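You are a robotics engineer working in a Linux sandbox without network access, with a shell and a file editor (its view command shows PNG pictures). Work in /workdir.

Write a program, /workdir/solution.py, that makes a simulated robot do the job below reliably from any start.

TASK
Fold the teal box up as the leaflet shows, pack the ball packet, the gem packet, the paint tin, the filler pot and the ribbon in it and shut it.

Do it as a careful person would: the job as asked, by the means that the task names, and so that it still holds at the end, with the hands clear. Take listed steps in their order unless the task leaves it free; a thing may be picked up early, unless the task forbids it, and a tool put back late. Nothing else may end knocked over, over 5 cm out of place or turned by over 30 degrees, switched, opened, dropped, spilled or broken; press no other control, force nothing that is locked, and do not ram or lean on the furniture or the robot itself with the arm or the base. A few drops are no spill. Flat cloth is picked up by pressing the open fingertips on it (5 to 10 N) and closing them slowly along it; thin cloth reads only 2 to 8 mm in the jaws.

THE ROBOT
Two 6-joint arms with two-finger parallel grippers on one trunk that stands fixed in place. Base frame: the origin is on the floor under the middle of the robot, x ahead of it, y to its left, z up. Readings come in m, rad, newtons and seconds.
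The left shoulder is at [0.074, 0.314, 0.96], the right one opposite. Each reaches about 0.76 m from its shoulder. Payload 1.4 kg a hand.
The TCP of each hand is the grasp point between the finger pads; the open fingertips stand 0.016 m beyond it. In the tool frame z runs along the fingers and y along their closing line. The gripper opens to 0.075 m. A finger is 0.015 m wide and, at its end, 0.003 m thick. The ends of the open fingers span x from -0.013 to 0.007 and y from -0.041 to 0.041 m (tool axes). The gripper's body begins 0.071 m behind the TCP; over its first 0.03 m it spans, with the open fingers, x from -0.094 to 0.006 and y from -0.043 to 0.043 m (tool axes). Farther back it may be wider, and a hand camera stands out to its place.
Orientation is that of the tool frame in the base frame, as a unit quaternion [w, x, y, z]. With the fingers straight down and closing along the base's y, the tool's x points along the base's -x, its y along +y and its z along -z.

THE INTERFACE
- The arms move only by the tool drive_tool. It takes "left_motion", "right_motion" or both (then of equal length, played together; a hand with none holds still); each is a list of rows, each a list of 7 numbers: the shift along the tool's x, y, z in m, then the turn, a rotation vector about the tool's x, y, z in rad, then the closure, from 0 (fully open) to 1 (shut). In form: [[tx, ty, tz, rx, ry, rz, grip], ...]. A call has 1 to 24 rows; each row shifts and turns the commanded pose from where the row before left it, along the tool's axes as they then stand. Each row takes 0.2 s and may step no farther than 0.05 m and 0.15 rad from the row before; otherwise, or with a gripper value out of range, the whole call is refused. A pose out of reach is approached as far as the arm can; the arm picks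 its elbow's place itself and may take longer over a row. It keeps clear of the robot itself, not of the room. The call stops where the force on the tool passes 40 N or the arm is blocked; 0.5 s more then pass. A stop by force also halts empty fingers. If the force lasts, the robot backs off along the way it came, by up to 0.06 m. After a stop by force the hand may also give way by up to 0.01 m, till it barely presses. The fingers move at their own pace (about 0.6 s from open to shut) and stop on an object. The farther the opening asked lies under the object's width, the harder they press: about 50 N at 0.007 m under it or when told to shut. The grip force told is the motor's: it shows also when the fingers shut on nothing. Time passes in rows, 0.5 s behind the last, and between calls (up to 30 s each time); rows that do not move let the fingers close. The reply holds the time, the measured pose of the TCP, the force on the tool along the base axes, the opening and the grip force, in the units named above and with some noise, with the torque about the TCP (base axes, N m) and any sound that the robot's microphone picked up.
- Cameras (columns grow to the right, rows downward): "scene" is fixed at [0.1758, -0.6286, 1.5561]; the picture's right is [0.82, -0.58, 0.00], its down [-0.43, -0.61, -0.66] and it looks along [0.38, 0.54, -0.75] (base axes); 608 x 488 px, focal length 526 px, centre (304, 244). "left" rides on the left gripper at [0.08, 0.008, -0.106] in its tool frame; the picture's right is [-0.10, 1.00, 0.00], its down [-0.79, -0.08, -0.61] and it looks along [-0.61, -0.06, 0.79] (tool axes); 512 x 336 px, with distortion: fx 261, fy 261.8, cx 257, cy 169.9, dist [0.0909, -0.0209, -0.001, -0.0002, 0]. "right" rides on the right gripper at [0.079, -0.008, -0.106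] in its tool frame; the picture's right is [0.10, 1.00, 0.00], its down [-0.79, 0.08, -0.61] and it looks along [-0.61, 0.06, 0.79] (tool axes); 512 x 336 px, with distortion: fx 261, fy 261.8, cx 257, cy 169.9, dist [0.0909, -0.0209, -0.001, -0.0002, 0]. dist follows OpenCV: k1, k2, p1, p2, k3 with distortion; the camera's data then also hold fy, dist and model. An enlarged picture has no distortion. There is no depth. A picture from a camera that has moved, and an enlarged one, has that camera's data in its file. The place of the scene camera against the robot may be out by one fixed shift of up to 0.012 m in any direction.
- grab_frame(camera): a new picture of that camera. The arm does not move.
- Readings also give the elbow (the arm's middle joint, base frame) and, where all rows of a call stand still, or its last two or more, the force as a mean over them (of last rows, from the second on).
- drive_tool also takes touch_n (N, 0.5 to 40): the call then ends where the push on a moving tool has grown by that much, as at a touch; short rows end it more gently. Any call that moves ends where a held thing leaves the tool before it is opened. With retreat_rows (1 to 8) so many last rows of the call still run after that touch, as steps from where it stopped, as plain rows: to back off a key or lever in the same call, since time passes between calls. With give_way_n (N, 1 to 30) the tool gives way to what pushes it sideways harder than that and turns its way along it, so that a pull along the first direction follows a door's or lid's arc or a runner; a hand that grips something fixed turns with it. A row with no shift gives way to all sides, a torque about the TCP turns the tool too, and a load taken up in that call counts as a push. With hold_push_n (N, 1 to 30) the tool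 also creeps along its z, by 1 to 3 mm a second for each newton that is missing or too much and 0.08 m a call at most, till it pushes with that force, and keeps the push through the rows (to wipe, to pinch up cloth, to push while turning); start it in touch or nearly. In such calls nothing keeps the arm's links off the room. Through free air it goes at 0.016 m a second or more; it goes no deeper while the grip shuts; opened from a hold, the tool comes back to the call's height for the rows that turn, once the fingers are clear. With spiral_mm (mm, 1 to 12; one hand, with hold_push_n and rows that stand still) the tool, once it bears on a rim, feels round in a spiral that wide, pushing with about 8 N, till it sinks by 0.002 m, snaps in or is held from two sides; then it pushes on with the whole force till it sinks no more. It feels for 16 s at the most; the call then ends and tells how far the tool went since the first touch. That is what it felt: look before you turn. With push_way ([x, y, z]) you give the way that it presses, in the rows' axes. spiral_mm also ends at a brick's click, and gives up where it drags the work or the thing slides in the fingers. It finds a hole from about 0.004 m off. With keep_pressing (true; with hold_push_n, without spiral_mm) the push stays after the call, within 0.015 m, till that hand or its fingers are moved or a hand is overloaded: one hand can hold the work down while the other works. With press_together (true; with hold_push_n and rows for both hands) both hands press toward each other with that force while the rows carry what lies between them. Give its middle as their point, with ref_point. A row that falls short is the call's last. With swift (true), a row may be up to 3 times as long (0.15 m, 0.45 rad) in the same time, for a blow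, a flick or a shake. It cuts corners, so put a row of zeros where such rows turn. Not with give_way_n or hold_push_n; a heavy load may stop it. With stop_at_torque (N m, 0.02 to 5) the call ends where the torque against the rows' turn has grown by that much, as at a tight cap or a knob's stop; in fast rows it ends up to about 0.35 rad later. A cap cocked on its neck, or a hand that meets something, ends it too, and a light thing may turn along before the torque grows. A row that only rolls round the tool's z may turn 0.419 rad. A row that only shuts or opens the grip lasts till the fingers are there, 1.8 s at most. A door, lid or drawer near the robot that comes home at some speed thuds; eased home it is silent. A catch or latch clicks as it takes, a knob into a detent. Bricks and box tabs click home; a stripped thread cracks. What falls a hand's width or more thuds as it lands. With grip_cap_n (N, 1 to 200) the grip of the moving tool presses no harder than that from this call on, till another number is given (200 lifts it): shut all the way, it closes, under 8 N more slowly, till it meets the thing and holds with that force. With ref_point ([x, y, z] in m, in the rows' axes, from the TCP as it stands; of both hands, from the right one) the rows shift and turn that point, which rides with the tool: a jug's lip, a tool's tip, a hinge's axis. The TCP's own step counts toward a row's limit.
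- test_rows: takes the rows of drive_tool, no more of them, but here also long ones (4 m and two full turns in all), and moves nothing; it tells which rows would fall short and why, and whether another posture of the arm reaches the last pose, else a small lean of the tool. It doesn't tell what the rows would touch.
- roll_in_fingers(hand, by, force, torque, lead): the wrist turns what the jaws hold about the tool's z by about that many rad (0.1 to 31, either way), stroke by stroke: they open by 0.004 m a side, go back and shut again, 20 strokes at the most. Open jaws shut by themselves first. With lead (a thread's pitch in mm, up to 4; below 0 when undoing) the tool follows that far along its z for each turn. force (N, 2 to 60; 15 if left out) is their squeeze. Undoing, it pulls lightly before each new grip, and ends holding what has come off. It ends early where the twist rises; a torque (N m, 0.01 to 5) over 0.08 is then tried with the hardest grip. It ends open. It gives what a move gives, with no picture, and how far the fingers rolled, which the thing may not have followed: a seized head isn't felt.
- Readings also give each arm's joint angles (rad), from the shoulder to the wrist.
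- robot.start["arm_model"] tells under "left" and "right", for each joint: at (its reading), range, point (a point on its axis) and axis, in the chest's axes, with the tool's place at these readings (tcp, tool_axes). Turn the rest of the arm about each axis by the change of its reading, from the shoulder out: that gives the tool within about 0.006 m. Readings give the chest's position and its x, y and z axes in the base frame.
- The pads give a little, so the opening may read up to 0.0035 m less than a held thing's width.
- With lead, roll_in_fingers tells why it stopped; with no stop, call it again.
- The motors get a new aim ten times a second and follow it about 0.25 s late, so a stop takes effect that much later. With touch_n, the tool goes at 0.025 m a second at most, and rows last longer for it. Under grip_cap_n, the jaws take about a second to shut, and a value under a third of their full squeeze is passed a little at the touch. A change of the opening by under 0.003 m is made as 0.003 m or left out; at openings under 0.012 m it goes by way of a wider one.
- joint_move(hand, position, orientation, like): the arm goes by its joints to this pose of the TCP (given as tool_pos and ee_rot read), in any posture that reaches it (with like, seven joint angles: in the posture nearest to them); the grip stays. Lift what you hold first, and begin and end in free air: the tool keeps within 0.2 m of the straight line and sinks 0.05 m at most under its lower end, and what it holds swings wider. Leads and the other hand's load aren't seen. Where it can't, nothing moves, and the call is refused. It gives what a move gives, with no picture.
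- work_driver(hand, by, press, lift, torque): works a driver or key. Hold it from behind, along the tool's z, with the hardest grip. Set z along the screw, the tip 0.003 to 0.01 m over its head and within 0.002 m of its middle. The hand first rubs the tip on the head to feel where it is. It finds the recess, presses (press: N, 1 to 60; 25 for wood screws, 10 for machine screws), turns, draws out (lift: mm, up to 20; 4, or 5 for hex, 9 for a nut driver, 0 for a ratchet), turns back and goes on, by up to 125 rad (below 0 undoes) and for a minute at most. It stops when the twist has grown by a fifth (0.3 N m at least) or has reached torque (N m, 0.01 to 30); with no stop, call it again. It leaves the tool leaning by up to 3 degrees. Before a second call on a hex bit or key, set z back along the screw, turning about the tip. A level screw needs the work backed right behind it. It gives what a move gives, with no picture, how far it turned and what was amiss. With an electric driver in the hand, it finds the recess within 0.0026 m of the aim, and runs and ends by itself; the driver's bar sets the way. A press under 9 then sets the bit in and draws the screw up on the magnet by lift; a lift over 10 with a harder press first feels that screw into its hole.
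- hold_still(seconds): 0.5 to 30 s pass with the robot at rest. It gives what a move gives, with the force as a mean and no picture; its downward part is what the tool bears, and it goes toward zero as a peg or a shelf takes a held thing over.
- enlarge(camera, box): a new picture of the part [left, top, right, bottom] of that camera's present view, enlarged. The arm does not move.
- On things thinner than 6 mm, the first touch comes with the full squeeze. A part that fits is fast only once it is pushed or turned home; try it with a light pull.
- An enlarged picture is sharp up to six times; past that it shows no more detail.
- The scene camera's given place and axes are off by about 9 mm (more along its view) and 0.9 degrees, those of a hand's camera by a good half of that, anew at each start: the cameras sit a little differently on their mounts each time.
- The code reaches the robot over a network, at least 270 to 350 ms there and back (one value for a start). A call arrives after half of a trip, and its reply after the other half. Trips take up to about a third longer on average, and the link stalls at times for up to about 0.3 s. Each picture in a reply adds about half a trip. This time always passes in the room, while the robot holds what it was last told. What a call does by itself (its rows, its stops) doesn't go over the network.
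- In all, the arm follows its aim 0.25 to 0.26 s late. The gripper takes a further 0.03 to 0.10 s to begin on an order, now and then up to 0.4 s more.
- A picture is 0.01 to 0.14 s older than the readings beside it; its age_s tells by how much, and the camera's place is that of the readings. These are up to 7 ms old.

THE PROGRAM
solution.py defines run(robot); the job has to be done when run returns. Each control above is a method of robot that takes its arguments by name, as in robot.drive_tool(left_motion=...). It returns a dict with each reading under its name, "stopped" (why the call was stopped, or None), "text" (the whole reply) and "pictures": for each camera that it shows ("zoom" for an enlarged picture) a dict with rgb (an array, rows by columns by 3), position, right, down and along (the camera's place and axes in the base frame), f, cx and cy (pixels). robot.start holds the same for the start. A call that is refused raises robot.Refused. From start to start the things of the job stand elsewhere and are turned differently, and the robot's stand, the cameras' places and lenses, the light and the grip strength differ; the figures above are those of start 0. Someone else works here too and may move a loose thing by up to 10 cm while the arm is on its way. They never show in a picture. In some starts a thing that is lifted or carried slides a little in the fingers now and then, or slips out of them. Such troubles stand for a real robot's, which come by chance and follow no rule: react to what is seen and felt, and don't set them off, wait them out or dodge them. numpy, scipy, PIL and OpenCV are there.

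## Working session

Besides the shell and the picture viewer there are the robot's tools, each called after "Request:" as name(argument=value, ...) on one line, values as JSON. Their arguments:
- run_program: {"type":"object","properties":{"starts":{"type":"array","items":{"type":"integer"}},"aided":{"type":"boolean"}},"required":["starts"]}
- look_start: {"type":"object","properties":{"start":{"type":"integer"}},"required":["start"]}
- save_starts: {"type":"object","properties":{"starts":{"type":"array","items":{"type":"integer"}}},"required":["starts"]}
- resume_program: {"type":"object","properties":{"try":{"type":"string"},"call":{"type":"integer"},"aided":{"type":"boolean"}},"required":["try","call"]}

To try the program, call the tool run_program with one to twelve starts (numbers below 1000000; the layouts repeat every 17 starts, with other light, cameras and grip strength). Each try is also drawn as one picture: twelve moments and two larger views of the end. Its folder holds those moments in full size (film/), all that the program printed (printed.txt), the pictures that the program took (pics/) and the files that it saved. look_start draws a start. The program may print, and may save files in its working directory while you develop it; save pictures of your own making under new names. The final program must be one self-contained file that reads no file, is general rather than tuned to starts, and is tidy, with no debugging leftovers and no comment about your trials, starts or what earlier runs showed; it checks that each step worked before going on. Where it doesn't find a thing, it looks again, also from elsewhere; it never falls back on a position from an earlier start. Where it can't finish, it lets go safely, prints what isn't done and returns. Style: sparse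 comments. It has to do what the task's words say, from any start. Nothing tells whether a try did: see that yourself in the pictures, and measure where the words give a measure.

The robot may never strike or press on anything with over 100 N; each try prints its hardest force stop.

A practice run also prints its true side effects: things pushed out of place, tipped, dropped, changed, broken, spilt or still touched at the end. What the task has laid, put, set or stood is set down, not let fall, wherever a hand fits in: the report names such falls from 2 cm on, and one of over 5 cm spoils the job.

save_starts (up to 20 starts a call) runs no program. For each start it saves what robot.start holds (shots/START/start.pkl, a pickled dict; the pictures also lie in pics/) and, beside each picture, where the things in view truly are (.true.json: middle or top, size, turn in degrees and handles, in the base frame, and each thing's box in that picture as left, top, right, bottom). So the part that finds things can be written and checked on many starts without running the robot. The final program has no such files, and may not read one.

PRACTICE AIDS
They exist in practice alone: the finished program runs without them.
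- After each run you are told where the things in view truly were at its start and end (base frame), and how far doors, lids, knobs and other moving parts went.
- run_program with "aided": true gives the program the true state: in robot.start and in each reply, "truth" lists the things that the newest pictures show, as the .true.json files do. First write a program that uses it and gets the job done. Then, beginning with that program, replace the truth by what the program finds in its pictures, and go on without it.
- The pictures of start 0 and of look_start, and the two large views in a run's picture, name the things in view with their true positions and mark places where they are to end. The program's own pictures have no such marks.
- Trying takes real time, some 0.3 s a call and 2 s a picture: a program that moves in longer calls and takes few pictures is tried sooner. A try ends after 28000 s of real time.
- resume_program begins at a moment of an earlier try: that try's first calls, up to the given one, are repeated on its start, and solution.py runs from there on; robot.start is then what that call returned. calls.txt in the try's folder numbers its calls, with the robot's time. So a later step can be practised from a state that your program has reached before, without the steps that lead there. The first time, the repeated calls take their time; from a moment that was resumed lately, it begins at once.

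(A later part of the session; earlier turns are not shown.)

```bash
cd /workdir; cat src/g_build.py
```

```text
def tipped(angle):
    return about(PANELS["back"][1] - Z * CARD / 2, X * angle * RAD)


class Builder(Folder):
    """Folds the box step by step."""

    HOLD = [["near"], [-0.03], (30, 20), (-Y, Y)]
    TRAY = {"front": 89.5, "top": 80, "inner": 99, "far": 89, "near": 89, "far front ear": 89.5, "near front ear": 89.5}

    def sides(self):
        for _ in SIDES:
            flat = [side for side in ("far", "near") if self.box.fold[side] < 68]
            if flat:
                self.crease(*self.side_site(flat), 71)
            standing = [side for side in SIDES if self.box.fold[side] > 60]
            self.bring(self.flat_spot() if "near" in standing else self.flat_spot(0.09), standing)

    def gauge_left(self):
        self.park(self.right)
        self.study(self.left, 0.002)

    def astride(self, point, tilt, width=0.0, finger=0, lean=0):
        """A hand whose jaws close along the box's y, pointing back by tilt; finger 1 is the front one, -1 the other."""
        z = rot(-X * tilt * RAD) @ [np.sin(lean * RAD), 0, -np.cos(lean * RAD)]
        return self.box.pose @ tool(z, -X, np.array(point), TIP + Y * finger * width / 2 + X * 0.0005 * lean)

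    def pin(self, x):
        """The left hand pins the blank's front end to the table."""
        def pose(height):
            return self.astride([x, 0.182, CARD + height], 41)

        self.hover(self.left, lambda: backed(pose(0.02), 0.1), 0)
        self.move(self.left, pose(0.008), settle=1)
        self.move(self.left, pose(-0.004), speed=0.03)
        self.move(self.left, pose(0), force=-12 * Z)
        say('pinned', (apply(inv(self.box.pose) @ self.left.pose, TIP) * 1e3))

    def unpin(self):
        self.move(self.left, self.left.want)
        self.move(self.left, backed(raised(self.left.want, 0.02), 0.1))

    def ear(self, name, least, goal):
        """Takes an ear by its faces from above and twists it in."""
        side = PANELS[name][0]
        s, e = SIDES[side], PANELS[name][2][0]

        def pose(angle, tilt, upright=87):
            grip = tool([-s * np.cos(tilt * RAD), -e * np.sin(tilt * RAD), 0], Y * e * s, np.array([s * 0.1135, e * 0.1305, 0]))
            return self.box.folded({side: upright, name: angle}).frames[name] @ grip

        def entry(lead, tilt):
            angle = self.box.fold[name]
            return frame(pose(angle + lead, tilt)[:3, :3], pose(angle, tilt, self.box.fold[side])[:3, 3])

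        def key_poses(how):
            return [backed(entry(*how), 0.06), entry(*how)] + [pose(angle, how[1]) for angle in (60, 105, goal)]

        for _ in range(4):
            lead, tilt = self.right.easiest(list(itertools.product((0, 12, 22, 30), (0, 10, 20))), key_poses)
            self.hover(self.right, lambda: backed(entry(lead, tilt), 0.06), 0.04)
            if self.box.fold[name] > least:
                return
            self.move(self.right, entry(lead, tilt), settle=1)
            self.unsure = {side: (55, 100), name: (0, 125)}
            self.grip(self.right, 0.015)
            self.seize()
            self.turn(lambda angle: pose(angle, tilt), self.box.fold[name] + lead, goal, 88)
            self.let_go(0.026, 0.07)
            self.see(self.right)
            if self.box.fold[name] > least:
                return
        raise Trouble(f"the {name} doesn't stay in")

    def ears(self):
        self.bring(self.flat_spot())
        pinned = None
        for name, pin in (("far back ear", -0.055), ("near back ear", -0.055), ("far front ear", -0.055), ("near front ear", 0.055)):
            least, goal = (66, 132) if "front" in name else (76, 149)
            if self.box.fold[name] > least:
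                continue
            if pin != pinned:
                if pinned:
                    self.aside()
                    self.unpin()
                self.pin(pin)
                pinned = pin
            self.ear(name, least, goal)
        if pinned:
            self.unpin()

    def aside(self):
        self.go(self.right, tool([0.25, 0, -1], -X, apply(self.box.pose, [-0.03, -0.12, 0.13])))

    def front(self):
        """The right hand lifts the blank's front end for the left to get under it and push the wall up."""
        def wedge(y, z):
            return self.astride([-0.01, y, z], 52)

        for _ in range(3):
            if self.box.fold["front"] > 35:
                return
            self.bring(self.flat_spot())
            self.take_side(self.HOLD, self.box.pose @ tipped(10), lying(*self.tray_spot()))
            self.carry(tipped(10))
            self.go(self.left, wedge(0.23, 0.11), 0)
            self.move(self.left, wedge(0.215, 0.024), settle=1)
            self.move(self.left, wedge(0.168, 0.022), speed=0.05)
            self.carry(np.eye(4))
            self.unsure = {"front": (0, 75), "top": (0, 15)}
            arc = [(25, 0.078), (35, 0.07), (50, 0.06), (65, 0.048), (80, 0.042), (86, 0.04)]
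            self.move(self.left, [wedge(0.09 + r * np.cos(a * RAD), r * np.sin(a * RAD)) for a, r in arc], speed=0.06, settle=1)
            self.move(self.right, self.right.want, force=4 * Y)
            self.move(self.left, self.left.want, force=-4 * Y)
            self.wait(6)
            self.move(self.right, self.right.want)
            self.move(self.left, [wedge(0.125, 0.045), wedge(0.19, 0.06), wedge(0.22, 0.13)], speed=0.08)
            self.park(self.left)
            self.let_go()
            self.see(self.right)
        raise Trouble("the front wall doesn't stay up")

    def top(self):
        """Takes the inner wall and the narrow top strip by their faces, so that only the strip's own crease can give."""
        hand = self.right

        def pose(front, top):
            grip = tool([np.sin(lean * RAD), -np.cos(lean * RAD), 0], -X, np.array([0.0004 * lean - 0.014, 0.1412, 0]))
            return self.box.folded({"front": front, "top": top}).frames["top"] @ grip

        def overhang():
            return 0.06 * np.sin((slope - self.box.fold["front"] - self.box.fold["top"]) * RAD)

        def entry(distance):
            return pose(self.box.fold["front"], slope - self.box.fold["front"]) @ frame(None, [0, overhang() / 2, -distance])

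        for _ in range(3):
            if self.box.fold["top"] > 42:
                return
            self.bring(self.flat_spot())
            least = max(60, self.box.fold["front"] + self.box.fold["top"])
            for lean, slope in sorted(itertools.product((0, 10, 20, 30), least + np.arange(0, 40, 10)),
                                      key=lambda way: way[0] + 1.5 * way[1]):
                if min(hand.ease(entry(0.075)), hand.ease(entry(0))) > 0.07:
                    break
            self.hover(hand, lambda: entry(0.075), OPENING)
            start = np.array([self.box.fold["front"], slope - self.box.fold["front"]])
            self.unsure = {"front": (10, 75), "top": (0, 90)}
            self.move(hand, entry(0), min(OPENING, abs(overhang()) + 0.024), settle=2)
            self.move(hand, pose(*start), 0.008, speed=0.015, settle=1)
            self.seize()
            self.move(hand, [pose(*angles) for angles in np.linspace(start, (25, 105), 10)], force=-5 * Z, speed=0.08)
            self.wait(7)
            self.move(hand, [pose(*angles) for angles in np.linspace((25, 105), (35, 58), 10)], speed=0.08)
            self.let_go(0.04, 0.085)
            self.see(hand)
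        raise Trouble("the wall's top doesn't stay bent")

    def clamp(self, height, width, tilt=0):
        """The left hand astride the front wall, with its front finger on the wall's outer face."""
        def pose(lean, height, width, tilt=0):
            return self.astride([-0.01, 0.088, height], tilt, width, 1, lean)

        def key_poses(lean):
            return [pose(lean, 0.09, OPENING), (pose(lean, 0.02, 0.01), -30 * Z)]

        self.lean = self.left.easiest((0, 8, 14, 20), key_poses)
        return pose(self.lean, height, width, tilt)

    def roll_over(self):
        """The left hand stands the front wall up and folds the inner wall down behind it."""
        hand = self.left

        def push(front, top, inner, lever, tilt, width):
            panel = Box(np.eye(4), {"front": front, "top": top, "inner": inner}).frames["inner"]
            return self.astride(apply(panel, [-0.01, 0.1465 + lever / 1000, -CARD / 2]), tilt, width / 1000, -1, self.lean)

        down = self.clamp(0.02, 0.038, 4)
        now = [self.box.fold[name] for name in ("front", "top", "inner")]
        width = np.interp(sum(now), (100, 160), (40, 62))
        start = frame(None, -0.015 * self.box.frames["inner"][:3, 2]) @ push(*now, 38, 72 - 0.8 * width, width)
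        self.go(hand, frame(None, [0, 0.02, 0.05]) @ start, width / 1000)
        self.move(hand, start, settle=1)
        self.box, self.unsure = self.box.folded(self.TRAY), {"front": (20, 95)}
        for *way, press in ((60, 58, 0, 42, 35, 50, 0), (86, 62, 2, 44, 25, 56, 0), (89, 75, 5, 46, 22, 56, 1),
                            (89, 88, 10, 46, 18, 56, 3), (89, 88, 25, 45, 15, 50, 7), (89, 88, 40, 44, 10, 44, 7)):
            if sum(way[:3]) > sum(now):
                self.move(hand, push(*way), way[-1] / 1000, -press * Z, speed=0.04)
        # the front ears stand in the way till the inner wall has wedged them back
        for press in (7, 14, 21, 28):
            if apply(hand.pose, TIP)[2] > TABLE + 0.027:
                self.move(hand, down, 0.038, -press * Z, speed=0.03)
                say('down', press, apply(hand.pose, TIP)[2])

    def lock_tabs(self):
        """Clamps the inner wall to the front wall and drags it down until its tabs click into their slots."""
        hand = self.left
        self.move(hand, self.clamp(0.02, 0.04), 0.04, speed=0.03, settle=2)
        for width in (0.033, 0.026, 0.02, 0.014, 0.009, 0.005):
            self.move(hand, [self.clamp(0.02, width)] * 2, width, speed=0.03)
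        self.wait(3)
        grip = self.clamp(0.02, 0.008)
        for _ in range(3):
            for squeeze, press in ((14, 28), (18, 36)):
                if not self.locked:
                    self.move(hand, [grip] * 3, 0, -press * Z, cap=squeeze)
                    say('dragged', squeeze, press)
            self.move(hand, grip, 0, -10 * Z, cap=10)
            if self.locked:
                break
            self.move(hand, grip, 0.016, -10 * Z)
            self.move(hand, self.clamp(0.024, 0.012), 0.016, settle=1)
            self.grip(hand, 0, cap=30)
        self.move(hand, hand.want, 0.04, hand.force)
        self.move(hand, [self.clamp(0.02, 0.055), self.clamp(0.1, 0.055)], OPENING)

    def tray(self):
        for last in (False, False, True):
            if not self.locked:
                self.see(self.right)
                if self.box.fold["front"] < 80 < self.box.fold["inner"]:
                    self.box, self.unsure = self.box.folded({"top": 55}), {"inner": (0, 100)}
                self.take_side(self.HOLD, lying(*self.tray_spot()))
                self.slide(self.tray_spot())
                if self.box.fold["front"] < 80:
                    self.roll_over()
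                else:
                    self.go(self.left, self.clamp(0.1, 0.055), OPENING)
                self.lock_tabs()
            if self.locked:
                self.box, self.unsure = self.box.folded(self.TRAY), {}
            self.park(self.left)
            if self.held:
                self.carry(np.eye(4))
                self.let_go()
            self.see(self.right)
            if self.locked or last and self.clicks and self.box.fold["front"] > 86:
                return
        raise Trouble("the tabs don't click")

    def back(self):
        """Tips the tray over its back edge, so that the table folds the back wall."""
        for _ in range(3):
            if self.box.fold["back"] > 15:
                return
            tilts = [tipped(angle) for angle in np.linspace(0, 88, 13)]
            self.take_side([["near"], (0, -0.03), (-22, -32), (-Y, Y)], *(self.box.pose @ T for T in tilts[::3]))
            self.unsure = {"back": (0, 45)}
            self.carry(*tilts, speed=0.1)
            self.carry(*tilts[::-1], speed=0.1)
            self.let_go()
            self.see(self.right)
        raise Trouble("the back wall doesn't stay up")

    def hold_tray(self):
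        """The left hand takes the front wall and holds the tray down."""
        self.hover(self.left, lambda: self.clamp(0.1, 0.05), OPENING)
        self.move(self.left, self.clamp(0.035, 0.03), 0.05, speed=0.08, settle=1)
        self.move(self.left, self.clamp(0.035, 0.009), 0.03, speed=0.05, settle=1)
        self.grip(self.left, 0.004)
        if not 0.005 < self.left.opening < 0.014:
            raise Trouble("the front wall isn't in the fingers")
        self.move(self.left, self.left.want, force=-7 * Z)

    def prop(self):
        """Lifts the lid by its flap so that it stays off the table, and bends a flap back that is folded too far."""
        def pose(back, flap):
            grip = tool([np.sin(lean * RAD), np.cos(lean * RAD), 0], -X, np.array([0, -0.325, 0]))
            return self.box.folded({"back": back, "lid": 0, "flap": flap}).frames["flap"] @ grip

        def now():
            return np.array([self.box.fold["back"] + 0.75 * self.box.fold["lid"], self.box.fold["flap"]])

        for _ in range(3):
            if now()[0] > 15 and now()[1] < 74:
                return
            goal = 52, np.interp(now()[1], (66, 93), (52, 35))
            for lean in (0, 10, 20, 30):
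                if min(self.right.ease(T) for T in (backed(pose(*now()), 0.06), pose(*now()), pose(*goal))) > 0.07:
                    break
            self.hover(self.right, lambda: backed(pose(*now()), 0.06), 0.04)
            self.move(self.right, pose(*now()), settle=1)
            start, self.unsure = now(), {"back": (0, 45), "lid": (-6, 20), "flap": (40, 95)}
            self.grip(self.right, 0.015)
            self.seize()
            self.move(self.right, [pose(*angles) for angles in np.linspace(start, goal, 10)], force=-2 * Y, speed=0.1)
            self.wait(5)
            self.move(self.right, [pose(*angles) for angles in np.linspace(goal, (27, 62), 6)], speed=0.1)
            self.let_go(0.04, 0.06)
            self.see(self.right)
        raise Trouble("the lid doesn't stay off the table")

    def wings(self):
        self.bring(self.tray_spot(0.082))
        self.park(self.right)
        self.hold_tray()
        for wing in ("far wing", "near wing"):
            if self.box.fold[wing] < 84:
                self.crease(wing, (-0.235, -Y, 157), 84)
        if self.box.fold["flap"] < 55:
            self.crease("flap", (-0.015, -X, 110), 55)
        self.prop()
        self.move(self.left, self.left.want)
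        self.move(self.left, [self.clamp(0.035, 0.03), self.clamp(0.1, 0.04)], 0.05)
```

```bash
cd /workdir; cat src/b_box.py src/d_arm.py
```

```text
TABLE = 0.740
CARD = 0.0028


def mirrored(points):
    return [(-x, y) for x, y in points[::-1]]


def build_panels():
    """name: (parent, hinge point, hinge axis, outline) in the flat blank; x to the far side, y to the front."""
    def whole(half):
        return half + mirrored(half)

    ear = [(84.8, 83.5), (133, 83.5), (133, 122.5), (123.2, 142.3), (84.8, 142.3)]
    wing = [(76.5, -295), (122.7, -276.2), (122.7, -193.5), (114, -176.3), (104.3, -162), (95.4, -152.1),
            (86, -146.3), (76.5, -145)]
    table = {
        "base": (None, (0, 0), X, whole([(81.5, -86.5), (81.5, 86.5)])),
        "front": ("base", (0, 86.5), X, whole([(83, 86.5), (83, 139.7)])),
        "top": ("front", (0, 139.7), X, whole([(78.8, 139.7), (78.5, 146.5)])),
        "inner": ("top", (0, 146.5), X, whole([(78.5, 146.5), (75.5, 196.5)])),
        "back": ("base", (0, -86.5), -X, whole([(81.7, -139.7), (81.7, -86.5)])),
        "lid": ("back", (0, -139.7), -X, whole([(78.2, -302.4), (78.2, -139.7)])),
        "flap": ("lid", (0, -302.4), -X, whole([(60.7, -345.3), (72.5, -302.4)])),
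    }
    for side, s in SIDES.items():
        flip = list if s > 0 else mirrored
        table[side] = ("base", (81.5 * s, 0), -s * Y, flip([(81.5, -83.5), (134.8, -83.5), (134.8, 83.5), (81.5, 83.5)]))
        table[side + " front ear"] = (side, (0, 83.5), X, flip(ear))
        table[side + " back ear"] = (side, (0, -83.5), -X, flip([(x, -y) for x, y in ear[::-1]]))
        table[side + " wing"] = ("lid", (76.5 * s, 0), -s * Y, flip(wing))
        table[side + " tab"] = ("inner", (0, 196.5), X, flip([(27, 196.5), (63, 196.5), (60, 199.5), (30, 199.5)]))
    return {name: (parent, np.r_[hinge, 0] / 1000, axis, np.array(outline) / 1000)
            for name, (parent, hinge, axis, outline) in table.items()}


def lineage(name):
    return [name] + lineage(PANELS[name][0]) if name else []


def walls(outline):
    """Outward normals and offsets of a convex outline's edges."""
    d = np.roll(outline, -1, 0) - outline
    normal = np.c_[d[:, 1], -d[:, 0]] / np.linalg.norm(d, axis=1)[:, None]
    return normal, (normal * outline).sum(1)


def beyond(outline, points):
    normal, offset = walls(outline)
    return (points[..., :2] @ normal.T - offset).max(-1)


def build_rim(step=0.005):
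    """Each panel as a slab of planes (flagged where they show teal), and points along the edges of its faces."""
    slabs, rows = [], []
    for i, (name, (parent, _, _, outline)) in enumerate(PANELS.items()):
        kin = [PANELS[n][3] for n in NAMES if n == parent or PANELS[n][0] == name]
        planes = [(0, 0, 1, CARD / 2, 1), (0, 0, -1, CARD / 2, 1)]
        for a, b, normal, offset in zip(outline, np.roll(outline, -1, 0), *walls(outline)):
            length = np.linalg.norm(b - a)
            count = max(1, int(length / step))
            points = a + np.outer((np.arange(count) + 0.5) / count, b - a)
            joined = np.min([beyond(k, points + 0.001 * normal) for k in kin], 0) < 0
            planes.append((*normal, 0, offset, joined.mean() > 0.6))
            rows += [(i, *p, z, *(b - a) / length, 0) for p in points for z in (CARD / 2, -CARD / 2) if length > 0.008]
        slabs.append(np.array(planes, float))
    rows = np.array(rows)
    return slabs, rows[:, 0].astype(int), rows[:, 1:4], rows[:, 4:7]


SIDES = {"near": -1, "far": 1}
PANELS = build_panels()
NAMES = list(PANELS)
CREASES = [n for n in NAMES[1:] if not n.endswith("tab")]
SWINGS = np.array([[crease in lineage(name) for crease in CREASES] for name in NAMES])
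SLABS, RIM_PANEL, RIM_AT, RIM_WAY = build_rim()


def lying(x, y, yaw):
    return frame(rot(Z * yaw), [x, y, TABLE + CARD / 2])


class Box:
    """Where the base lies and how far each crease is folded (degrees)."""

    def __init__(self, pose, fold=None):
        self.pose = pose
        self.fold = dict.fromkeys(NAMES[1:], 0.0) | (fold or {})
        self.frames = {"base": pose}
        for name in NAMES[1:]:
            parent, hinge, axis, _ = PANELS[name]
            self.frames[name] = self.frames[parent] @ about(hinge, axis * self.fold[name] * RAD)

    @property
    def spot(self):
        return self.pose[0, 3], self.pose[1, 3], np.arctan2(self.pose[1, 0], self.pose[0, 0])

    def folded(self, fold):
        return Box(self.pose, self.fold | fold)

    def moved(self, pose):
        return Box(pose, self.fold)

    def hit(self, eye, rays):
        """How far along each ray the card is met, and whether it shows teal there."""
        depth, teal = np.full(len(rays), np.inf), np.zeros(len(rays), bool)
        for name, planes in zip(NAMES, SLABS):
            back = inv(self.frames[name])
            slope = rays @ (planes[:, :3] @ back[:3, :3]).T + 1e-12
            t = (planes[:, 3] - planes[:, :3] @ apply(back, eye)) / slope
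            entries = np.where(slope < 0, t, -np.inf)
            enter = entries.max(1)
            met = (enter < np.where(slope > 0, t, np.inf).min(1)) & (enter > 0) & (enter < depth)
            depth[met], teal[met] = enter[met], planes[entries[met].argmax(1), 4] > 0
        return depth, teal


OPENING = 0.075
TIP = np.array([-0.003, 0, 0.016])
NO_FORCE = np.zeros(3)


class Trouble(Exception):
    pass


def tool(z, cam, point, at=TIP):
    """The pose with the fingers along z, the camera towards cam and the tool's point at on this point."""
    R = aim(z, cam)
    return frame(R, point - R @ at)


def raised(pose, height):
    return frame(None, Z * height) @ pose


def backed(pose, distance):
    return pose @ frame(None, -Z * distance)


class Hand:
    """One arm: what it was told, where it is meant to be, and how its readings differ from the truth."""

    # joint offsets, base shift, camera shift and turn, give of the big and the small joints under weight
    PRIOR = np.r_[0, -0.03, np.zeros(13), 0.1 * RAD, 0.7 * RAD]
    SPREAD = np.r_[0.02, 0.04, 0.04, 0.08, 0.04, 0.03, [0.015] * 3, 0.004, 0.004, 0.007, [0.007] * 3, 0.04 * RAD, 0.3 * RAD]
    SOFTNESS = 1 / np.repeat([80, 10], 3)
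    FLEX = np.repeat([0.06, 0.42], 3) * RAD
    # balls that stand for the hand
    BALLS = np.array([(0, 0, 0, 24), (-12, 0, -35, 17), (-50, 0, -50, 17), (-12, 35, -85, 15), (-12, -35, -85, 15),
                      (-75, 35, -85, 15), (-75, -35, -85, 15), (-44, 0, -125, 32), (80, 0, -106, 15)]) / 1000

    def __init__(self, start, name):
        self.name = name
        self.chain = Chain(start, name)
        self.mount = inv(read_pose(start, name)) @ View(start["pictures"][name]).read
        self.errors = self.PRIOR.copy()
        self.width, self.at, self.cap = OPENING, TIP, 200
        self.note(start)
        self.yield_to_stop()
        self.adrift = False

    def note(self, reply):
        self.read = read_pose(reply, self.name)
        self.opening, self.squeeze = reply[self.name + "_gripper_width"], reply[self.name + "_gripper_force"]

    def yield_to_stop(self):
        self.told, self.force, self.trim, self.adrift = self.read, NO_FORCE, np.zeros(6), True
        self.want = self.true(self.chain.solve(self.read)[0])

    def bend(self, q, errors):
        return errors[:6] - np.repeat(errors[15:], 3) * self.chain.weights(q)

    def true(self, q, errors=None):
        errors = self.errors if errors is None else errors
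        return frame(None, errors[6:9]) @ self.chain.forward(q + self.bend(q, errors))

    def joints(self, pose):
        """What the motors read when the hand truly has this pose."""
        q = self.chain.solve(frame(None, -self.errors[6:9]) @ pose)[0]
        return q - self.bend(q - self.bend(q, self.errors), self.errors)

    def camera(self, view, errors=None):
        errors = self.errors if errors is None else errors
        q = self.chain.solve(view.read @ inv(self.mount))[0]
        return self.true(q, errors) @ self.mount @ frame(rot(errors[12:15]), errors[9:12])

    def order(self, pose, force=NO_FORCE, at=TIP):
        """The joint angles to command so that the soft arm has this pose and pushes with this force."""
        q = self.joints(pose)
        if not force.any():
            return q
        lead = self.chain.torques(q, at, force) * (self.SOFTNESS + self.FLEX)
        shift, turn = gap(self.chain.forward(q), self.chain.forward(q + lead))
        return q + lead / max(1, shift / 0.082, turn / 0.26)

    @property
    def pose(self):
        q = self.chain.solve(self.read)[0]
        return self.true(q - self.FLEX * self.chain.torques(q, self.at, self.force))

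    def ease(self, pose, force=NO_FORCE, at=TIP):
        """How far this pose keeps from the joints' ends, the table, the trunk and the other arm; below 0 it can't be had."""
        height = (apply(pose, self.BALLS[3:, :3])[:, 2] - self.BALLS[3:, 3]).min() - TABLE - 0.01
        return min(3 * height, *(self.room(self.order(pose, f, at)) for f in ((force, NO_FORCE) if force.any() else (force,))))

    def lifted(self, pose, height):
        """The pose raised, and drawn in as far as the arm's length asks for."""
        pose = raised(pose, max(0, height))
        inward = frame(None, 0.005 * unit((self.chain.point[0] - pose[:3, 3]) * [1, 1, 0]))
        for _ in range(30):
            if self.joints(pose)[2] > self.chain.range[2, 0] + 0.04:
                break
            pose = inward @ pose
        return pose

    def balls(self, pose):
        elbow, knuckle, wrist = self.chain.solve(pose)[1]
        centres = np.vstack([apply(pose, self.BALLS[:, :3]), wrist, knuckle, (elbow + 3 * knuckle) / 4])
        return np.c_[centres, np.r_[self.BALLS[:, 3], 0.05, 0.04, 0.05]]

    def room(self, q):
        balls = self.balls(self.chain.forward(q))
        plate = np.hypot(np.maximum(balls[:, 0] - 0.175, 0), np.maximum(np.abs(balls[:, 2] - 0.858) - 0.038, 0))
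        other = (np.linalg.norm(balls[:, None, :3] - self.others[:, :3], axis=2) - self.others[:, 3]).min(1)
        room = (np.minimum(plate, other) - balls[:, 3]).min()
        return min((q - self.chain.range[:, 0]).min(), (self.chain.range[:, 1] - q).min(), 3 * room)

    def easiest(self, options, poses, enough=0.07):
        """The first option whose poses are all had with ease, else the one that comes nearest to that."""
        best, most = None, -np.inf
        for option in options:
            ease = min(self.ease(*p) if isinstance(p, tuple) else self.ease(p) for p in poses(option))
            if ease > most:
                best, most = option, ease
            if ease > enough:
                break
        return best

    def calibrate(self, sightings, spot, leeway):
        """Fits the errors to views of the box at rest; gives the box's spot and each view's misfit in m."""
        seen = [(view, inv(view.pose) @ fit.box.pose, fit.covariance[:6, :6]) for view, fit in sightings]
        seen = [(view, T, np.linalg.inv(np.linalg.cholesky(4 * C + np.diag(np.repeat([0.0005, 0.002], 3) ** 2))))
                for view, T, C in seen]
        prior, spread = np.r_[self.PRIOR, spot], np.r_[self.SPREAD, leeway, leeway, 5 * leeway]

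        def misses(p):
            box = lying(*p[-3:])
            poses = [self.camera(view, p[:-3]) @ T for view, T, _ in seen]
            return [np.r_[T[:3, 3] - box[:3, 3], rotvec(T[:3, :3] @ box[:3, :3].T)] for T in poses]

        def residuals(p):
            return np.concatenate([W @ miss for miss, (_, _, W) in zip(misses(p), seen)] + [(p - prior) / spread])

        p = least_squares(residuals, np.r_[self.errors, spot], loss="soft_l1", f_scale=2, x_scale=spread, ftol=1e-3).x
        self.errors = p[:-3]
        self.want = self.true(self.chain.solve(self.told)[0])
        return p[-3:], np.linalg.norm(np.array(misses(p))[:, :3], axis=1)


class Rig:
    """Moves the hands by true poses."""

    def __init__(self, robot):
        self.robot = robot
        self.left, self.right = self.hands = [Hand(robot.start, name) for name in ("left", "right")]
        self.clicks = 0
        self.note(robot.start)

    def note(self, reply):
        for hand in self.hands:
            hand.note(reply)
        for hand, other in (self.hands, self.hands[::-1]):
            hand.others = other.balls(other.read)
        self.clicks += sum(line.count("click") for line in reply.get("text", "").split("\n") if line.startswith("heard"))
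        return reply

    def wait(self, seconds):
        self.note(self.robot.hold_still(seconds=seconds))

    def view(self, hand):
        view = View(self.robot.grab_frame(camera=hand.name)["pictures"][hand.name])
        view.pose = hand.camera(view)
        return view

    def play(self, hand, steps, cap=200):
        """Drives through joint angles and openings. A card's edge that slips off a finger is no reason to stop."""
        for _ in range(50):
            rows, reached, told = [], [], hand.told
            for index, (q, width) in enumerate(steps):
                pose = hand.chain.forward(np.clip(q, *(hand.chain.range + [0.005, -0.005]).T))
                shift, turn = gap(told, pose)
                count = int(max(shift / 0.048, turn / 0.145)) + 1
                for way in [blend(told, pose, (i + 1) / count) for i in range(count)]:
                    step, told = inv(told) @ way, way
                    rows.append([*step[:3, 3].tolist(), *rotvec(step[:3, :3]).tolist(),
                                 float(np.clip(1 - width / OPENING, 0, 1))])
                    reached.append((index, way))
            reply = self.note(self.robot.drive_tool(**{hand.name + "_motion": rows[:24]}, grip_cap_n=min(cap, hand.cap)))
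            stop = reply["stopped"]
            short = re.search(r"row (\d+): ([^;]*); short by (\S+) m and ([\d.]+) rad", reply["text"])
            if stop:
                self.recover(hand, stop)
                steps = steps[reached[int(re.search(r"row (\d+)", stop)[1]) - 1][0]:]
            elif short:
                if float(short[3]) > 0.005 or float(short[4]) > 0.08:
                    hand.yield_to_stop()
                    raise Trouble(short[2])
                hand.told, hand.adrift = hand.read, True
                steps = steps[reached[int(short[1]) - 1][0] + 1:]
                if not steps:
                    return
            elif len(rows) > 24:
                hand.told, steps = reached[23][1], steps[reached[24][0]:]
            else:
                hand.told = told
                return
        raise Trouble("the arm keeps being stopped")

    def recover(self, hand, stop):
        """A stop takes the push off both hands; one that was holding the work takes it up again."""
        other = self.left if hand is self.right else self.right
        for each in self.hands:
            each.told, each.adrift = each.read, True
        if other.name + " hand" in stop:
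            other.yield_to_stop()
        elif other.force.any():
            self.move(other, other.want, force=other.force, at=other.at)
        if "left the tool" not in stop:
            hand.yield_to_stop()
            raise Trouble(stop)

    def move(self, hand, poses, width=None, force=NO_FORCE, at=TIP, speed=0.15, turn=0.7, settle=0, cap=200):
        """Goes straight from pose to pose; settle is how often the arm's lag is then made up for."""
        poses = poses if isinstance(poses, list) else [poses]
        widths = width if isinstance(width, list) else [hand.width if width is None else width] * len(poses)
        steps = []
        for pose, hand.width in zip(poses, widths):
            shift, angle = gap(hand.want, pose)
            count = int(max(5 * shift / speed, 5 * angle / turn, np.linalg.norm(force - hand.force) / 4)) + 1
            for s in np.arange(1, count + 1) / count:
                q = hand.order(hand.lifted(blend(hand.want, pose, s), 0), (1 - s) * hand.force + s * force, at)
                steps.append((q + hand.trim, hand.width))
            hand.want, hand.force, hand.at = pose, force, at
        self.play(hand, steps, cap)
        for _ in range(settle):
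            if np.linalg.norm(apply(hand.pose, at) - apply(hand.want, at)) < 0.001:
                break
            lag = hand.joints(hand.want) - hand.joints(hand.pose)
            hand.trim = np.clip(hand.trim + 0.8 * lag, -0.03, 0.03)
            self.play(hand, [(hand.order(hand.want, force, at) + hand.trim, hand.width)], cap)

    def grip(self, hand, width, cap=200):
        self.move(hand, hand.want, width, hand.force, hand.at, cap=cap)

    def travel(self, hand, pose, width=None, over=0.0):
        """Goes by the joints through free air, with the fingertips at least at the height over on a long way."""
        way = [hand.want, pose]
        shift, turn = gap(*way)
        if shift > 0.05 or turn > 0.5:
            way[1:1] = [hand.lifted(T, over - apply(T, TIP)[2]) for T in way]
        if hand.adrift:
            self.anchor(hand)
        low, high = (hand.chain.range + [0.01, -0.01]).T
        way = [np.clip(hand.joints(T), low, high) for T in way]
        hand.width = hand.width if width is None else width
        steps = []
        for a, b in zip(way, way[1:]):
            count = int(np.abs(b - a) @ [0.5, 0.5, 0.4, 0.25, 0.2, 0.05] / 0.06 + np.abs(b - a).max() / 0.16) + 1
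            steps += [(q, hand.width) for q in np.linspace(a, b, count + 1)[1:]]
        hand.want, hand.force, hand.trim = hand.true(way[-1]), NO_FORCE, np.zeros(6)
        self.play(hand, steps)

    def anchor(self, hand):
        """After a stop the commanded pose is known only roughly; a move by the joints sets it anew."""
        pose = hand.read
        x, y, z, w = Rotation.from_matrix(pose[:3, :3]).as_quat().tolist()
        try:
            self.note(self.robot.joint_move(hand=hand.name, position=pose[:3, 3].tolist(), orientation=[w, x, y, z]))
        except self.robot.Refused:
            return
        hand.told, hand.adrift = pose, False
```

```bash
cd /workdir; cat src/e_watch.py src/f_fold.py
```

```text
class Ground:
    """Where the table is free, by the votes of several views."""

    CELL = 0.005
    XS, YS = np.arange(0.15, 0.75, CELL), np.arange(-0.7, 0.4, CELL)

    def __init__(self, views):
        points = np.stack(np.broadcast_arrays(self.XS[:, None], self.YS, TABLE), -1)
        red, _, blue = np.moveaxis([view.rgb for view in views], -1, 0)
        warmth = (red - blue).clip(0) / np.sqrt(red + 10)
        flat = (warmth > 0.55 * np.percentile(warmth, 96)) | (np.array([view.teal for view in views]) > 0.15)
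        past_fingers = cv2.erode(np.float32(np.sum(flat, 0) > 1), np.ones((7, 7)))
        seen = free = 0
        for view, mask in zip(views, flat):
            uv = view.project(points)
            steep = (view.eye[2] - TABLE) / np.linalg.norm(points - view.eye, axis=-1)
            vote = steep ** 8 * view.holds(uv) * sample(past_fingers, uv)
            seen, free = seen + vote, free + vote * sample(np.float32(mask), uv)
        self.blocked = cv2.medianBlur(np.float32(free < 0.55 * seen), 3)
        off_table = self.blocked[:, (self.YS > -0.45) & (self.YS < -0.08)].mean(1) > 0.25
        self.edge = self.XS[off_table & (self.XS < 0.42)].max(initial=0.15) + self.CELL / 2
        self.blocked[self.XS < self.edge + 0.015] = 0

    def spot(self, ideal, support, parts):
        """The spot nearest to the ideal one that is support behind the table's edge and has these rectangles free."""
        def cost(spot):
            x, y = self.XS - spot[0], self.YS - spot[1]
            hits = sum(self.blocked[(x > x0) & (x < x1)][:, (y > y0) & (y < y1)].sum() for x0, x1, y0, y1 in parts)
            overhang = max(0, self.edge + support - spot[0])
            return 0.01 * hits + 30 * overhang + np.hypot(2 * (spot[0] - ideal[0]), spot[1] - ideal[1])

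        shifts = itertools.product(np.arange(-0.04, 0.061, self.CELL), np.arange(-0.2, 0.001, self.CELL))
        return (*min((np.add(ideal, shift) for shift in shifts), key=cost), 0.0)


class Watch(Rig):
    """Keeps track of the box."""

    PARKS = {"left": (0.29, 0.48, 0.96), "right": (0.29, -0.48, 0.96)}
    # fingertips (x; y from the box's middle; height), the camera's side, and where the fingers point
    STUDIES = {
        "right": [(0.34, -0.02, 0.19, 180, 0.1, 0), (0.40, 0.03, 0.16, 250, 0, 0.2), (0.33, 0.08, 0.15, 215, 0.2, 0.4),
                  (0.45, 0.04, 0.13, 170, 0.45, 0), (0.40, 0.04, 0.11, 125, 0, -0.1), (0.38, -0.12, 0.17, 95, 0.1, -0.2),
                  (0.32, -0.13, 0.11, 150, -0.2, -0.2), (0.44, -0.18, 0.12, 190, 0.3, -0.3),
                  (0.36, -0.22, 0.12, 230, -0.3, 0), (0.44, -0.16, 0.15, 275, 0.3, 0.1),
                  (0.35, -0.05, 0.11, 265, -0.35, 0.1), (0.32, -0.06, 0.12, 185, 0, 0.5)],
        "left": [(0.40, 0.24, 0.19, 90, 0.1, -0.35), (0.33, 0.16, 0.16, 130, 0.1, -0.1), (0.45, 0.20, 0.13, 60, 0, -0.3),
                 (0.42, 0.12, 0.12, 175, 0.3, -0.5), (0.32, 0.10, 0.13, 200, 0, -0.2), (0.34, 0.02, 0.15, 160, 0.3, -0.4),
                 (0.40, 0.06, 0.12, 100, 0.35, -0.3), (0.36, 0.24, 0.12, 105, -0.25, -0.1), (0.31, 0.17, 0.11, 170, -0.2, 0),
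                 (0.44, 0.28, 0.13, 70, -0.1, -0.6)],
    }

    def __init__(self, robot):
        super().__init__(robot)
        self.box = Box(lying(0.43, -0.25, 0))
        self.unsure = {}
        self.ground = self.scene_pose = None

    def scene(self):
        view = View(self.robot.grab_frame(camera="scene")["pictures"]["scene"])
        view.pose = view.read if self.scene_pose is None else self.scene_pose
        return view

    def clear_height(self):
        corners = [apply(T, np.c_[PANELS[n][3], np.zeros(len(PANELS[n][3]))]) for n, T in self.box.frames.items()]
        return max(TABLE + 0.085, np.vstack(corners)[:, 2].max() + 0.035)

    def go(self, hand, pose, width=None, over=None):
        self.travel(hand, pose, width, over or self.clear_height())

    def park(self, hand):
        self.go(hand, tool(-Z, -X, np.array(self.PARKS[hand.name])), OPENING)

    def levelled(self):
        return self.box.moved(lying(*self.box.spot))

    def look(self, hand):
        """Takes the box's state from this hand's camera, if the picture settles it."""
        fit = find_box(self.levelled(), self.view(hand), self.unsure)
        if not fit.good or not all(fit.shows(crease) for crease in self.unsure):
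            return False
        self.box, self.unsure = fit.box, {}
        return True

    def glance(self):
        """Takes the box's rough place from the scene camera."""
        play = LYING * [1, 1, 8, 1, 1, 1]
        fit = find_box(self.levelled(), self.scene(), self.unsure, play, 0.25, 0.8)
        if fit.count > 60 and fit.share > 0.5:
            self.box = self.box.moved(lying(*fit.box.spot))

    def search(self, hand):
        """Looks at the box from several sides until it is seen."""
        for _ in range(2):
            crease = next(reversed(self.unsure), "base")
            middle = apply(self.box.frames[crease], np.r_[PANELS[crease][3].mean(0), 0])
            middle = np.r_[(2 * middle[:2] + self.box.pose[:2, 3]) / 3, self.clear_height() + 0.04]
            poses = [tool(-Z - 0.15 * side, side, middle + 0.07 * side) for side in map(heading, np.arange(8) * np.pi / 4)]
            poses = [T for T in poses if hand.ease(T) > 0.03 and T[0, 3] < self.box.spot[0] + 0.08]
            for pose in sorted(poses, key=lambda T: gap(T, hand.want)[1]):
                self.go(hand, pose, 0)
                if self.look(hand):
                    return
            self.glance()
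        raise Trouble("the box can't be made out")

    def see(self, hand):
        if not self.look(hand):
            self.search(hand)

    def hover(self, hand, pose, width, over=None):
        """Goes to a pose that is a function of the box, and makes sure from there that the box is where it was."""
        for _ in range(5):
            aimed = pose()
            self.go(hand, aimed, width, over)
            if not self.look(hand):
                before = None if self.unsure else self.box.pose
                self.search(hand)
                if before is not None and gap(before, self.box.pose)[0] < 0.005:
                    self.go(hand, pose(), width, over)
                    return
            elif gap(aimed, pose())[0] < 0.015:
                return
        raise Trouble("the box doesn't stay in its place")

    def study(self, hand, leeway):
        """Learns the arm's errors from many views of the box; leeway is how well its place is known."""
        views, sightings, spot = [], [], self.box.spot
        for x, y, z, cam, *lean in self.STUDIES[hand.name]:
            pose = tool([*lean, -1], heading(cam * RAD), np.array([x, spot[1] + y, TABLE + z]))
            if hand.ease(pose) < 0.03:
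                continue
            self.go(hand, pose, OPENING)
            views.append(self.view(hand))
            fit = find_box(self.box, views[-1], None, LOOSE, reaches=(40, 30, 20, 12, 8, 5, 3, 2, 2))
            if fit.good and fit.count > 90:
                sightings.append((views[-1], fit))
                if len(sightings) in (1, 4):
                    self.box = self.box.moved(lying(*hand.calibrate(sightings, spot, leeway)[0]))
        if len(sightings) < 6:
            raise Trouble("too few views show the box")
        spot, misses = hand.calibrate(sightings, spot, leeway)
        self.box = self.box.moved(lying(*spot))
        if np.sort(misses)[-2] > 0.008:
            hand.errors = hand.PRIOR.copy()
            hand.yield_to_stop()
            raise Trouble("the views of the box disagree")
        for view in views:
            view.pose = hand.camera(view)
        return views

    def survey(self):
        self.park(self.left)
        self.glance()
        views = self.study(self.right, 0.03)
        for x, y, lean in ((0.37, 0.04, 0), (0.48, 0, 0.25), (0.47, -0.15, 0.2), (0.36, -0.3, -0.2)):
            self.go(self.right, tool([lean, 0, -1], -X, np.array([x, y, TABLE + 0.19])))
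            views.append(self.view(self.right))
        self.ground = Ground(views)
        view = self.scene()
        fit = find_box(self.box, view, None, LOOSE * [0.4, 0.4, 0.4, 0.1, 0.1, 0.1])
        if fit.good:
            self.scene_pose = self.box.pose @ inv(fit.box.pose) @ view.pose


class Pinch:
    """Jaws that stand across a crease: one finger beside it, the other at the free panel's edge.

    A flat panel is rolled up a little by its edge, a half-raised one is hoisted into the jaws and turned,
    and a standing one is pushed over while its edge slides up the pad."""

    def __init__(self, box, crease, along, cam, goal=140):
        _, hinge, self.axis, outline = PANELS[crease]
        self.box, self.cam, self.goal = box, cam, goal * RAD
        self.out = np.cross(Z, self.axis)
        self.hinge = hinge + np.abs(self.axis) * along
        self.length = (outline @ self.out[:2]).max() - hinge @ self.out
        self.start = max(0, box.fold[crease]) * RAD
        self.way = "roll" if self.start < 12 * RAD else "hoist" if self.start < 52 * RAD or goal < 120 else "slide"
        span = self.length * np.cos(self.start) + CARD / 2 * np.sin(self.start)
        self.inset = {"roll": 0.003, "hoist": 0.005, "slide": min(0.044, 0.071 - span)}[self.way]
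        self.force = box.pose[:3, :3] @ {"roll": -24 * Z - 3 * self.out, "hoist": -7 * Z, "slide": -21 * Z}[self.way]
        self.upright = -4 * RAD if self.way == "roll" else 0
        self.wide = min(OPENING, self.inset + span + 0.006)
        self.side = -np.sign(np.cross(-Z, cam) @ self.out)

    def at(self, width):
        return TIP + Y * self.side * width / 2

    def pose(self, lean, width, height=0.0, sprung=0.0):
        """sprung is the share of its own slope that the lid still has."""
        point = self.hinge - self.inset * self.out + Z * CARD / 2
        if point[1] < PANELS["back"][1][1]:
            point = apply(about(PANELS["back"][1], -X * sprung * self.box.fold["back"] * RAD), point)
        point[2] += height + 0.003 * max(0, np.sin(lean))
        return self.box.pose @ tool(np.sin(lean) * self.out - np.cos(lean) * Z, self.cam, point, self.at(width))

    def width(self, angle, lean):
        c, d, rest = CARD / 2, self.inset, angle - lean
        if rest < np.pi / 2:
            return self.length * np.cos(rest) + c * np.sin(rest) + d * np.cos(lean) - c * np.sin(lean)
        return (c + d * np.sin(angle) + c * np.cos(angle)) / np.sin(rest)

    def stroke(self, most):
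        """Leans and openings that push a standing panel over."""
        goal = min(self.goal, np.arccos(np.clip((0.004 - self.inset * np.cos(most)) / self.length, -1, 1)) + most)
        angles = np.linspace(self.start, goal, 2 + int((goal - self.start) / (3 * RAD)))
        leans = np.clip((angles - max(self.start, 60 * RAD)) / 2.2, 0, most)
        return [(lean, self.width(angle, lean)) for angle, lean in zip(angles, leans)]

    def hoisted(self, angle):
        """Pose and opening of jaws that have the panel at this angle, its edge stuck to one pad."""
        depth = min(self.length * np.sin(self.start) - CARD / 2, self.length / 2)
        a = min(angle, np.pi / 2)
        width = (depth * np.cos(a) + CARD) / np.sin(a)
        across = self.length * np.cos(a) + CARD / 2 * np.sin(a) - width / 2
        height = self.length * np.sin(max(self.start, min(a - 8 * RAD, 60 * RAD))) - depth
        point = self.hinge + across * self.out + Z * height
        return self.box.pose @ about(self.hinge, self.axis * (angle - a)) @ tool(-Z, self.cam, point), width

    def key_poses(self, lean):
        last = (self.hoisted((90 + lean) * RAD)[0] if self.way == "hoist"
                else (self.pose(lean * RAD, 0.06), self.force, self.at(0.06)))
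        return [self.pose(0, OPENING, 0.08, 1), (self.pose(0, self.wide), self.force, self.at(self.wide)), last]


class Folder(Watch):
    """Folds single panels."""

    def __init__(self, robot):
        super().__init__(robot)
        self.held = None

    def seize(self):
        self.grip(self.right, 0)
        if not 0.0003 < self.right.opening < 0.006:
            raise Trouble("the card isn't in the fingers")

    def let_go(self, width=0.03, back=0.045):
        self.grip(self.right, width)
        self.move(self.right, backed(self.right.want, back))
        self.drop_hold()

    def drop_hold(self):
        if self.held and not self.locked:
            self.box = self.box.folded(self.held[1])
        self.held = None

    @property
    def locked(self):
        return self.clicks >= 2

    def turn(self, pose, start, goal, rest):
        """Holds a seized panel bent for a while, and lets it back before letting go."""
        self.move(self.right, [pose(angle) for angle in np.linspace(start, goal, 16)], speed=0.08)
        self.wait(7)
        self.move(self.right, [pose(angle) for angle in np.linspace(goal, rest, 8)], speed=0.08)

    def roll(self, p, most):
        hand, lean = self.right, p.upright
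        width = p.width(p.start, lean)
        self.move(hand, [p.pose(lean, width)] * 6, width - 0.008, p.force, p.at(width), cap=8)
        for _ in range(5):
            width = hand.opening
            self.move(hand, [p.pose(lean, width)] * 3, width - 0.004, p.force, p.at(width))
            if hand.squeeze > 14:
                break
        self.move(hand, [p.pose(most / 2, width), p.pose(most, width)], None, p.force, p.at(width), turn=0.35)
        self.wait(6)
        self.release(p, most)

    def push_over(self, p, most):
        stroke = p.stroke(most)
        for part in (stroke[i:i + 12] for i in range(0, len(stroke), 12)):
            self.move(self.right, [p.pose(*way) for way in part], [width - 0.001 for _, width in part], p.force,
                      p.at(part[-1][1]), turn=0.15)
        self.wait(7)
        self.release(p, stroke[-1][0])

    def release(self, p, lean):
        widths = list(np.linspace(self.right.opening, OPENING, 5))
        self.move(self.right, [p.pose(lean, width) for width in widths], widths, 0.6 * p.force, self.right.at)
        self.move(self.right, [p.pose(lean, OPENING, 0.003), p.pose(0, OPENING, 0.006)])

    def hoist(self, p, most):
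        angles = np.arctan(1 / np.linspace(1 / np.tan(p.start), 0.05, 12))
        for part, force in ((angles[angles < 0.7], p.force), (angles[angles >= 0.7], NO_FORCE)):
            if len(part):
                poses, widths = zip(*map(p.hoisted, part))
                self.move(self.right, list(poses), list(widths), force, speed=0.025)
        self.seize()
        self.turn(lambda angle: p.hoisted(angle * RAD)[0], 90, min(p.goal / RAD, 90 + most / RAD), 85)
        self.grip(self.right, 0.04)

    def pinch(self, p):
        hand, lean = self.right, p.upright
        most = hand.easiest(range(45 if p.way == "hoist" else 36, 20, -3), p.key_poses, 0.05) * RAD
        slopes = np.linspace(1, 0, 5) if p.box.fold["back"] > 3 else [0]
        self.move(hand, p.pose(lean, p.wide, 0.058 if p.start > 0.2 else 0.03, slopes[0]), p.wide, settle=1)
        self.move(hand, [p.pose(lean, p.wide, 0.004, s) for s in slopes], speed=0.08, settle=2)
        self.move(hand, p.pose(lean, p.wide, -0.004), speed=0.03)
        try:
            self.move(hand, p.pose(lean, p.wide), force=p.force, at=p.at(p.wide))
            {"roll": self.roll, "hoist": self.hoist, "slide": self.push_over}[p.way](p, most)
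        except Trouble as trouble:
            print(f"A pinch is broken off: {trouble}")
            self.move(hand, [raised(hand.want, 0.004), p.pose(0, OPENING, 0.008)], OPENING)
        shifts = [p.pose(0, 0, 0, s)[:3, 3] - p.pose(0, 0)[:3, 3] for s in slopes[::-1]]
        self.move(hand, [frame(None, shift) @ hand.want for shift in shifts], speed=0.08)
        self.move(hand, [raised(hand.want, 0.03), p.pose(0, OPENING, 0.08, 1)], [hand.width, OPENING])

    def crease(self, name, site, least):
        """Bends a crease until it stays at the least angle; card springs back, so it is bent far beyond."""
        def plan():
            return Pinch(self.box, name, *site)

        for _ in range(12):
            self.hover(self.right, lambda: plan().pose(0, OPENING, 0.08, 1), OPENING)
            angle = self.box.fold[name]
            if angle >= least:
                return
            self.unsure = {"back": (0, 36)} if self.box.fold["back"] > 3 and "back" in lineage(name) else {}
            self.unsure[name] = max(-4, angle - 15), 110
            self.pinch(plan())
        raise Trouble(f"the {name} panel doesn't stay up")

    def side_site(self, sides):
        options = [(side, (along, cam)) for along in (0, -0.04) for side in sides for cam in (-Y, Y)]
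        return self.right.easiest(options, lambda o: Pinch(self.box, o[0], *o[1]).key_poses(33), 0.15)

    def side_grip(self, side, along, tilt, cam, angle=None):
        """The pose in the box's frame of a hand that holds a side wall by its faces."""
        s = SIDES[side]
        grip = tool([-s * np.cos(tilt * RAD), np.sin(tilt * RAD), 0], cam, np.array([s * 0.1095, along, 0]))
        return Box(np.eye(4), {side: self.box.fold[side] if angle is None else angle}).frames[side] @ grip

    def take_side(self, grips, *poses):
        """Seizes a side wall in the easiest of these ways, given the poses that the box is to have."""
        def key_poses(how):
            grip = self.side_grip(*how, 89)
            return [backed(self.box.pose @ grip, 0.05)] + [T @ grip for T in (self.box.pose, *poses)]

        side, *how = self.right.easiest(list(itertools.product(*grips)), key_poses, 0.1)
        self.hover(self.right, lambda: backed(self.box.pose @ self.side_grip(side, *how), 0.05), 0.036)
        self.move(self.right, self.box.pose @ self.side_grip(side, *how), settle=1)
        self.seize()
        self.held = self.side_grip(side, *how, 89), {side: self.box.fold[side]}
        self.box = self.box.folded({side: 89})
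        self.carry(np.eye(4))

    def carry(self, *tilts, speed=0.06):
        """Moves the box in the right hand through these poses, given in the frame in which it lies."""
        self.move(self.right, [self.box.pose @ T @ self.held[0] for T in tilts], speed=speed, turn=5 * speed, settle=1)

    def slide(self, spot):
        self.box = self.box.moved(lying(*spot))
        self.carry(np.eye(4))

    def lies_at(self, spot):
        shift, turn = gap(self.box.pose, lying(*spot))
        return shift < 0.012 and turn < 4 * RAD

    def bring(self, spot, sides=tuple(SIDES)):
        """Slides the box to a spot by a side wall that stands."""
        for _ in range(4):
            if self.lies_at(spot):
                return
            self.take_side([sides, (0, -0.04), (0, 20), (-Y, Y)], lying(*spot), raised(lying(*spot), 0.05))
            self.slide(spot)
            self.let_go()
            self.see(self.right)
        raise Trouble("the box can't be brought to a free spot")

    def flat_spot(self, support=0.045):
        return self.ground.spot((0.40, -0.17), support, [(-0.14, 0.147, -0.15, 0.15), (-0.09, 0.09, 0.15, 0.22),
                                                         (-0.06, 0.13, 0.22, 0.27), (-0.13, 0.135, -0.35, -0.15)])

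    def tray_spot(self, support=0.06):
        return self.ground.spot((0.39, -0.03), support, [(-0.095, 0.105, -0.15, 0.15), (-0.13, 0.135, -0.35, -0.15)])
```

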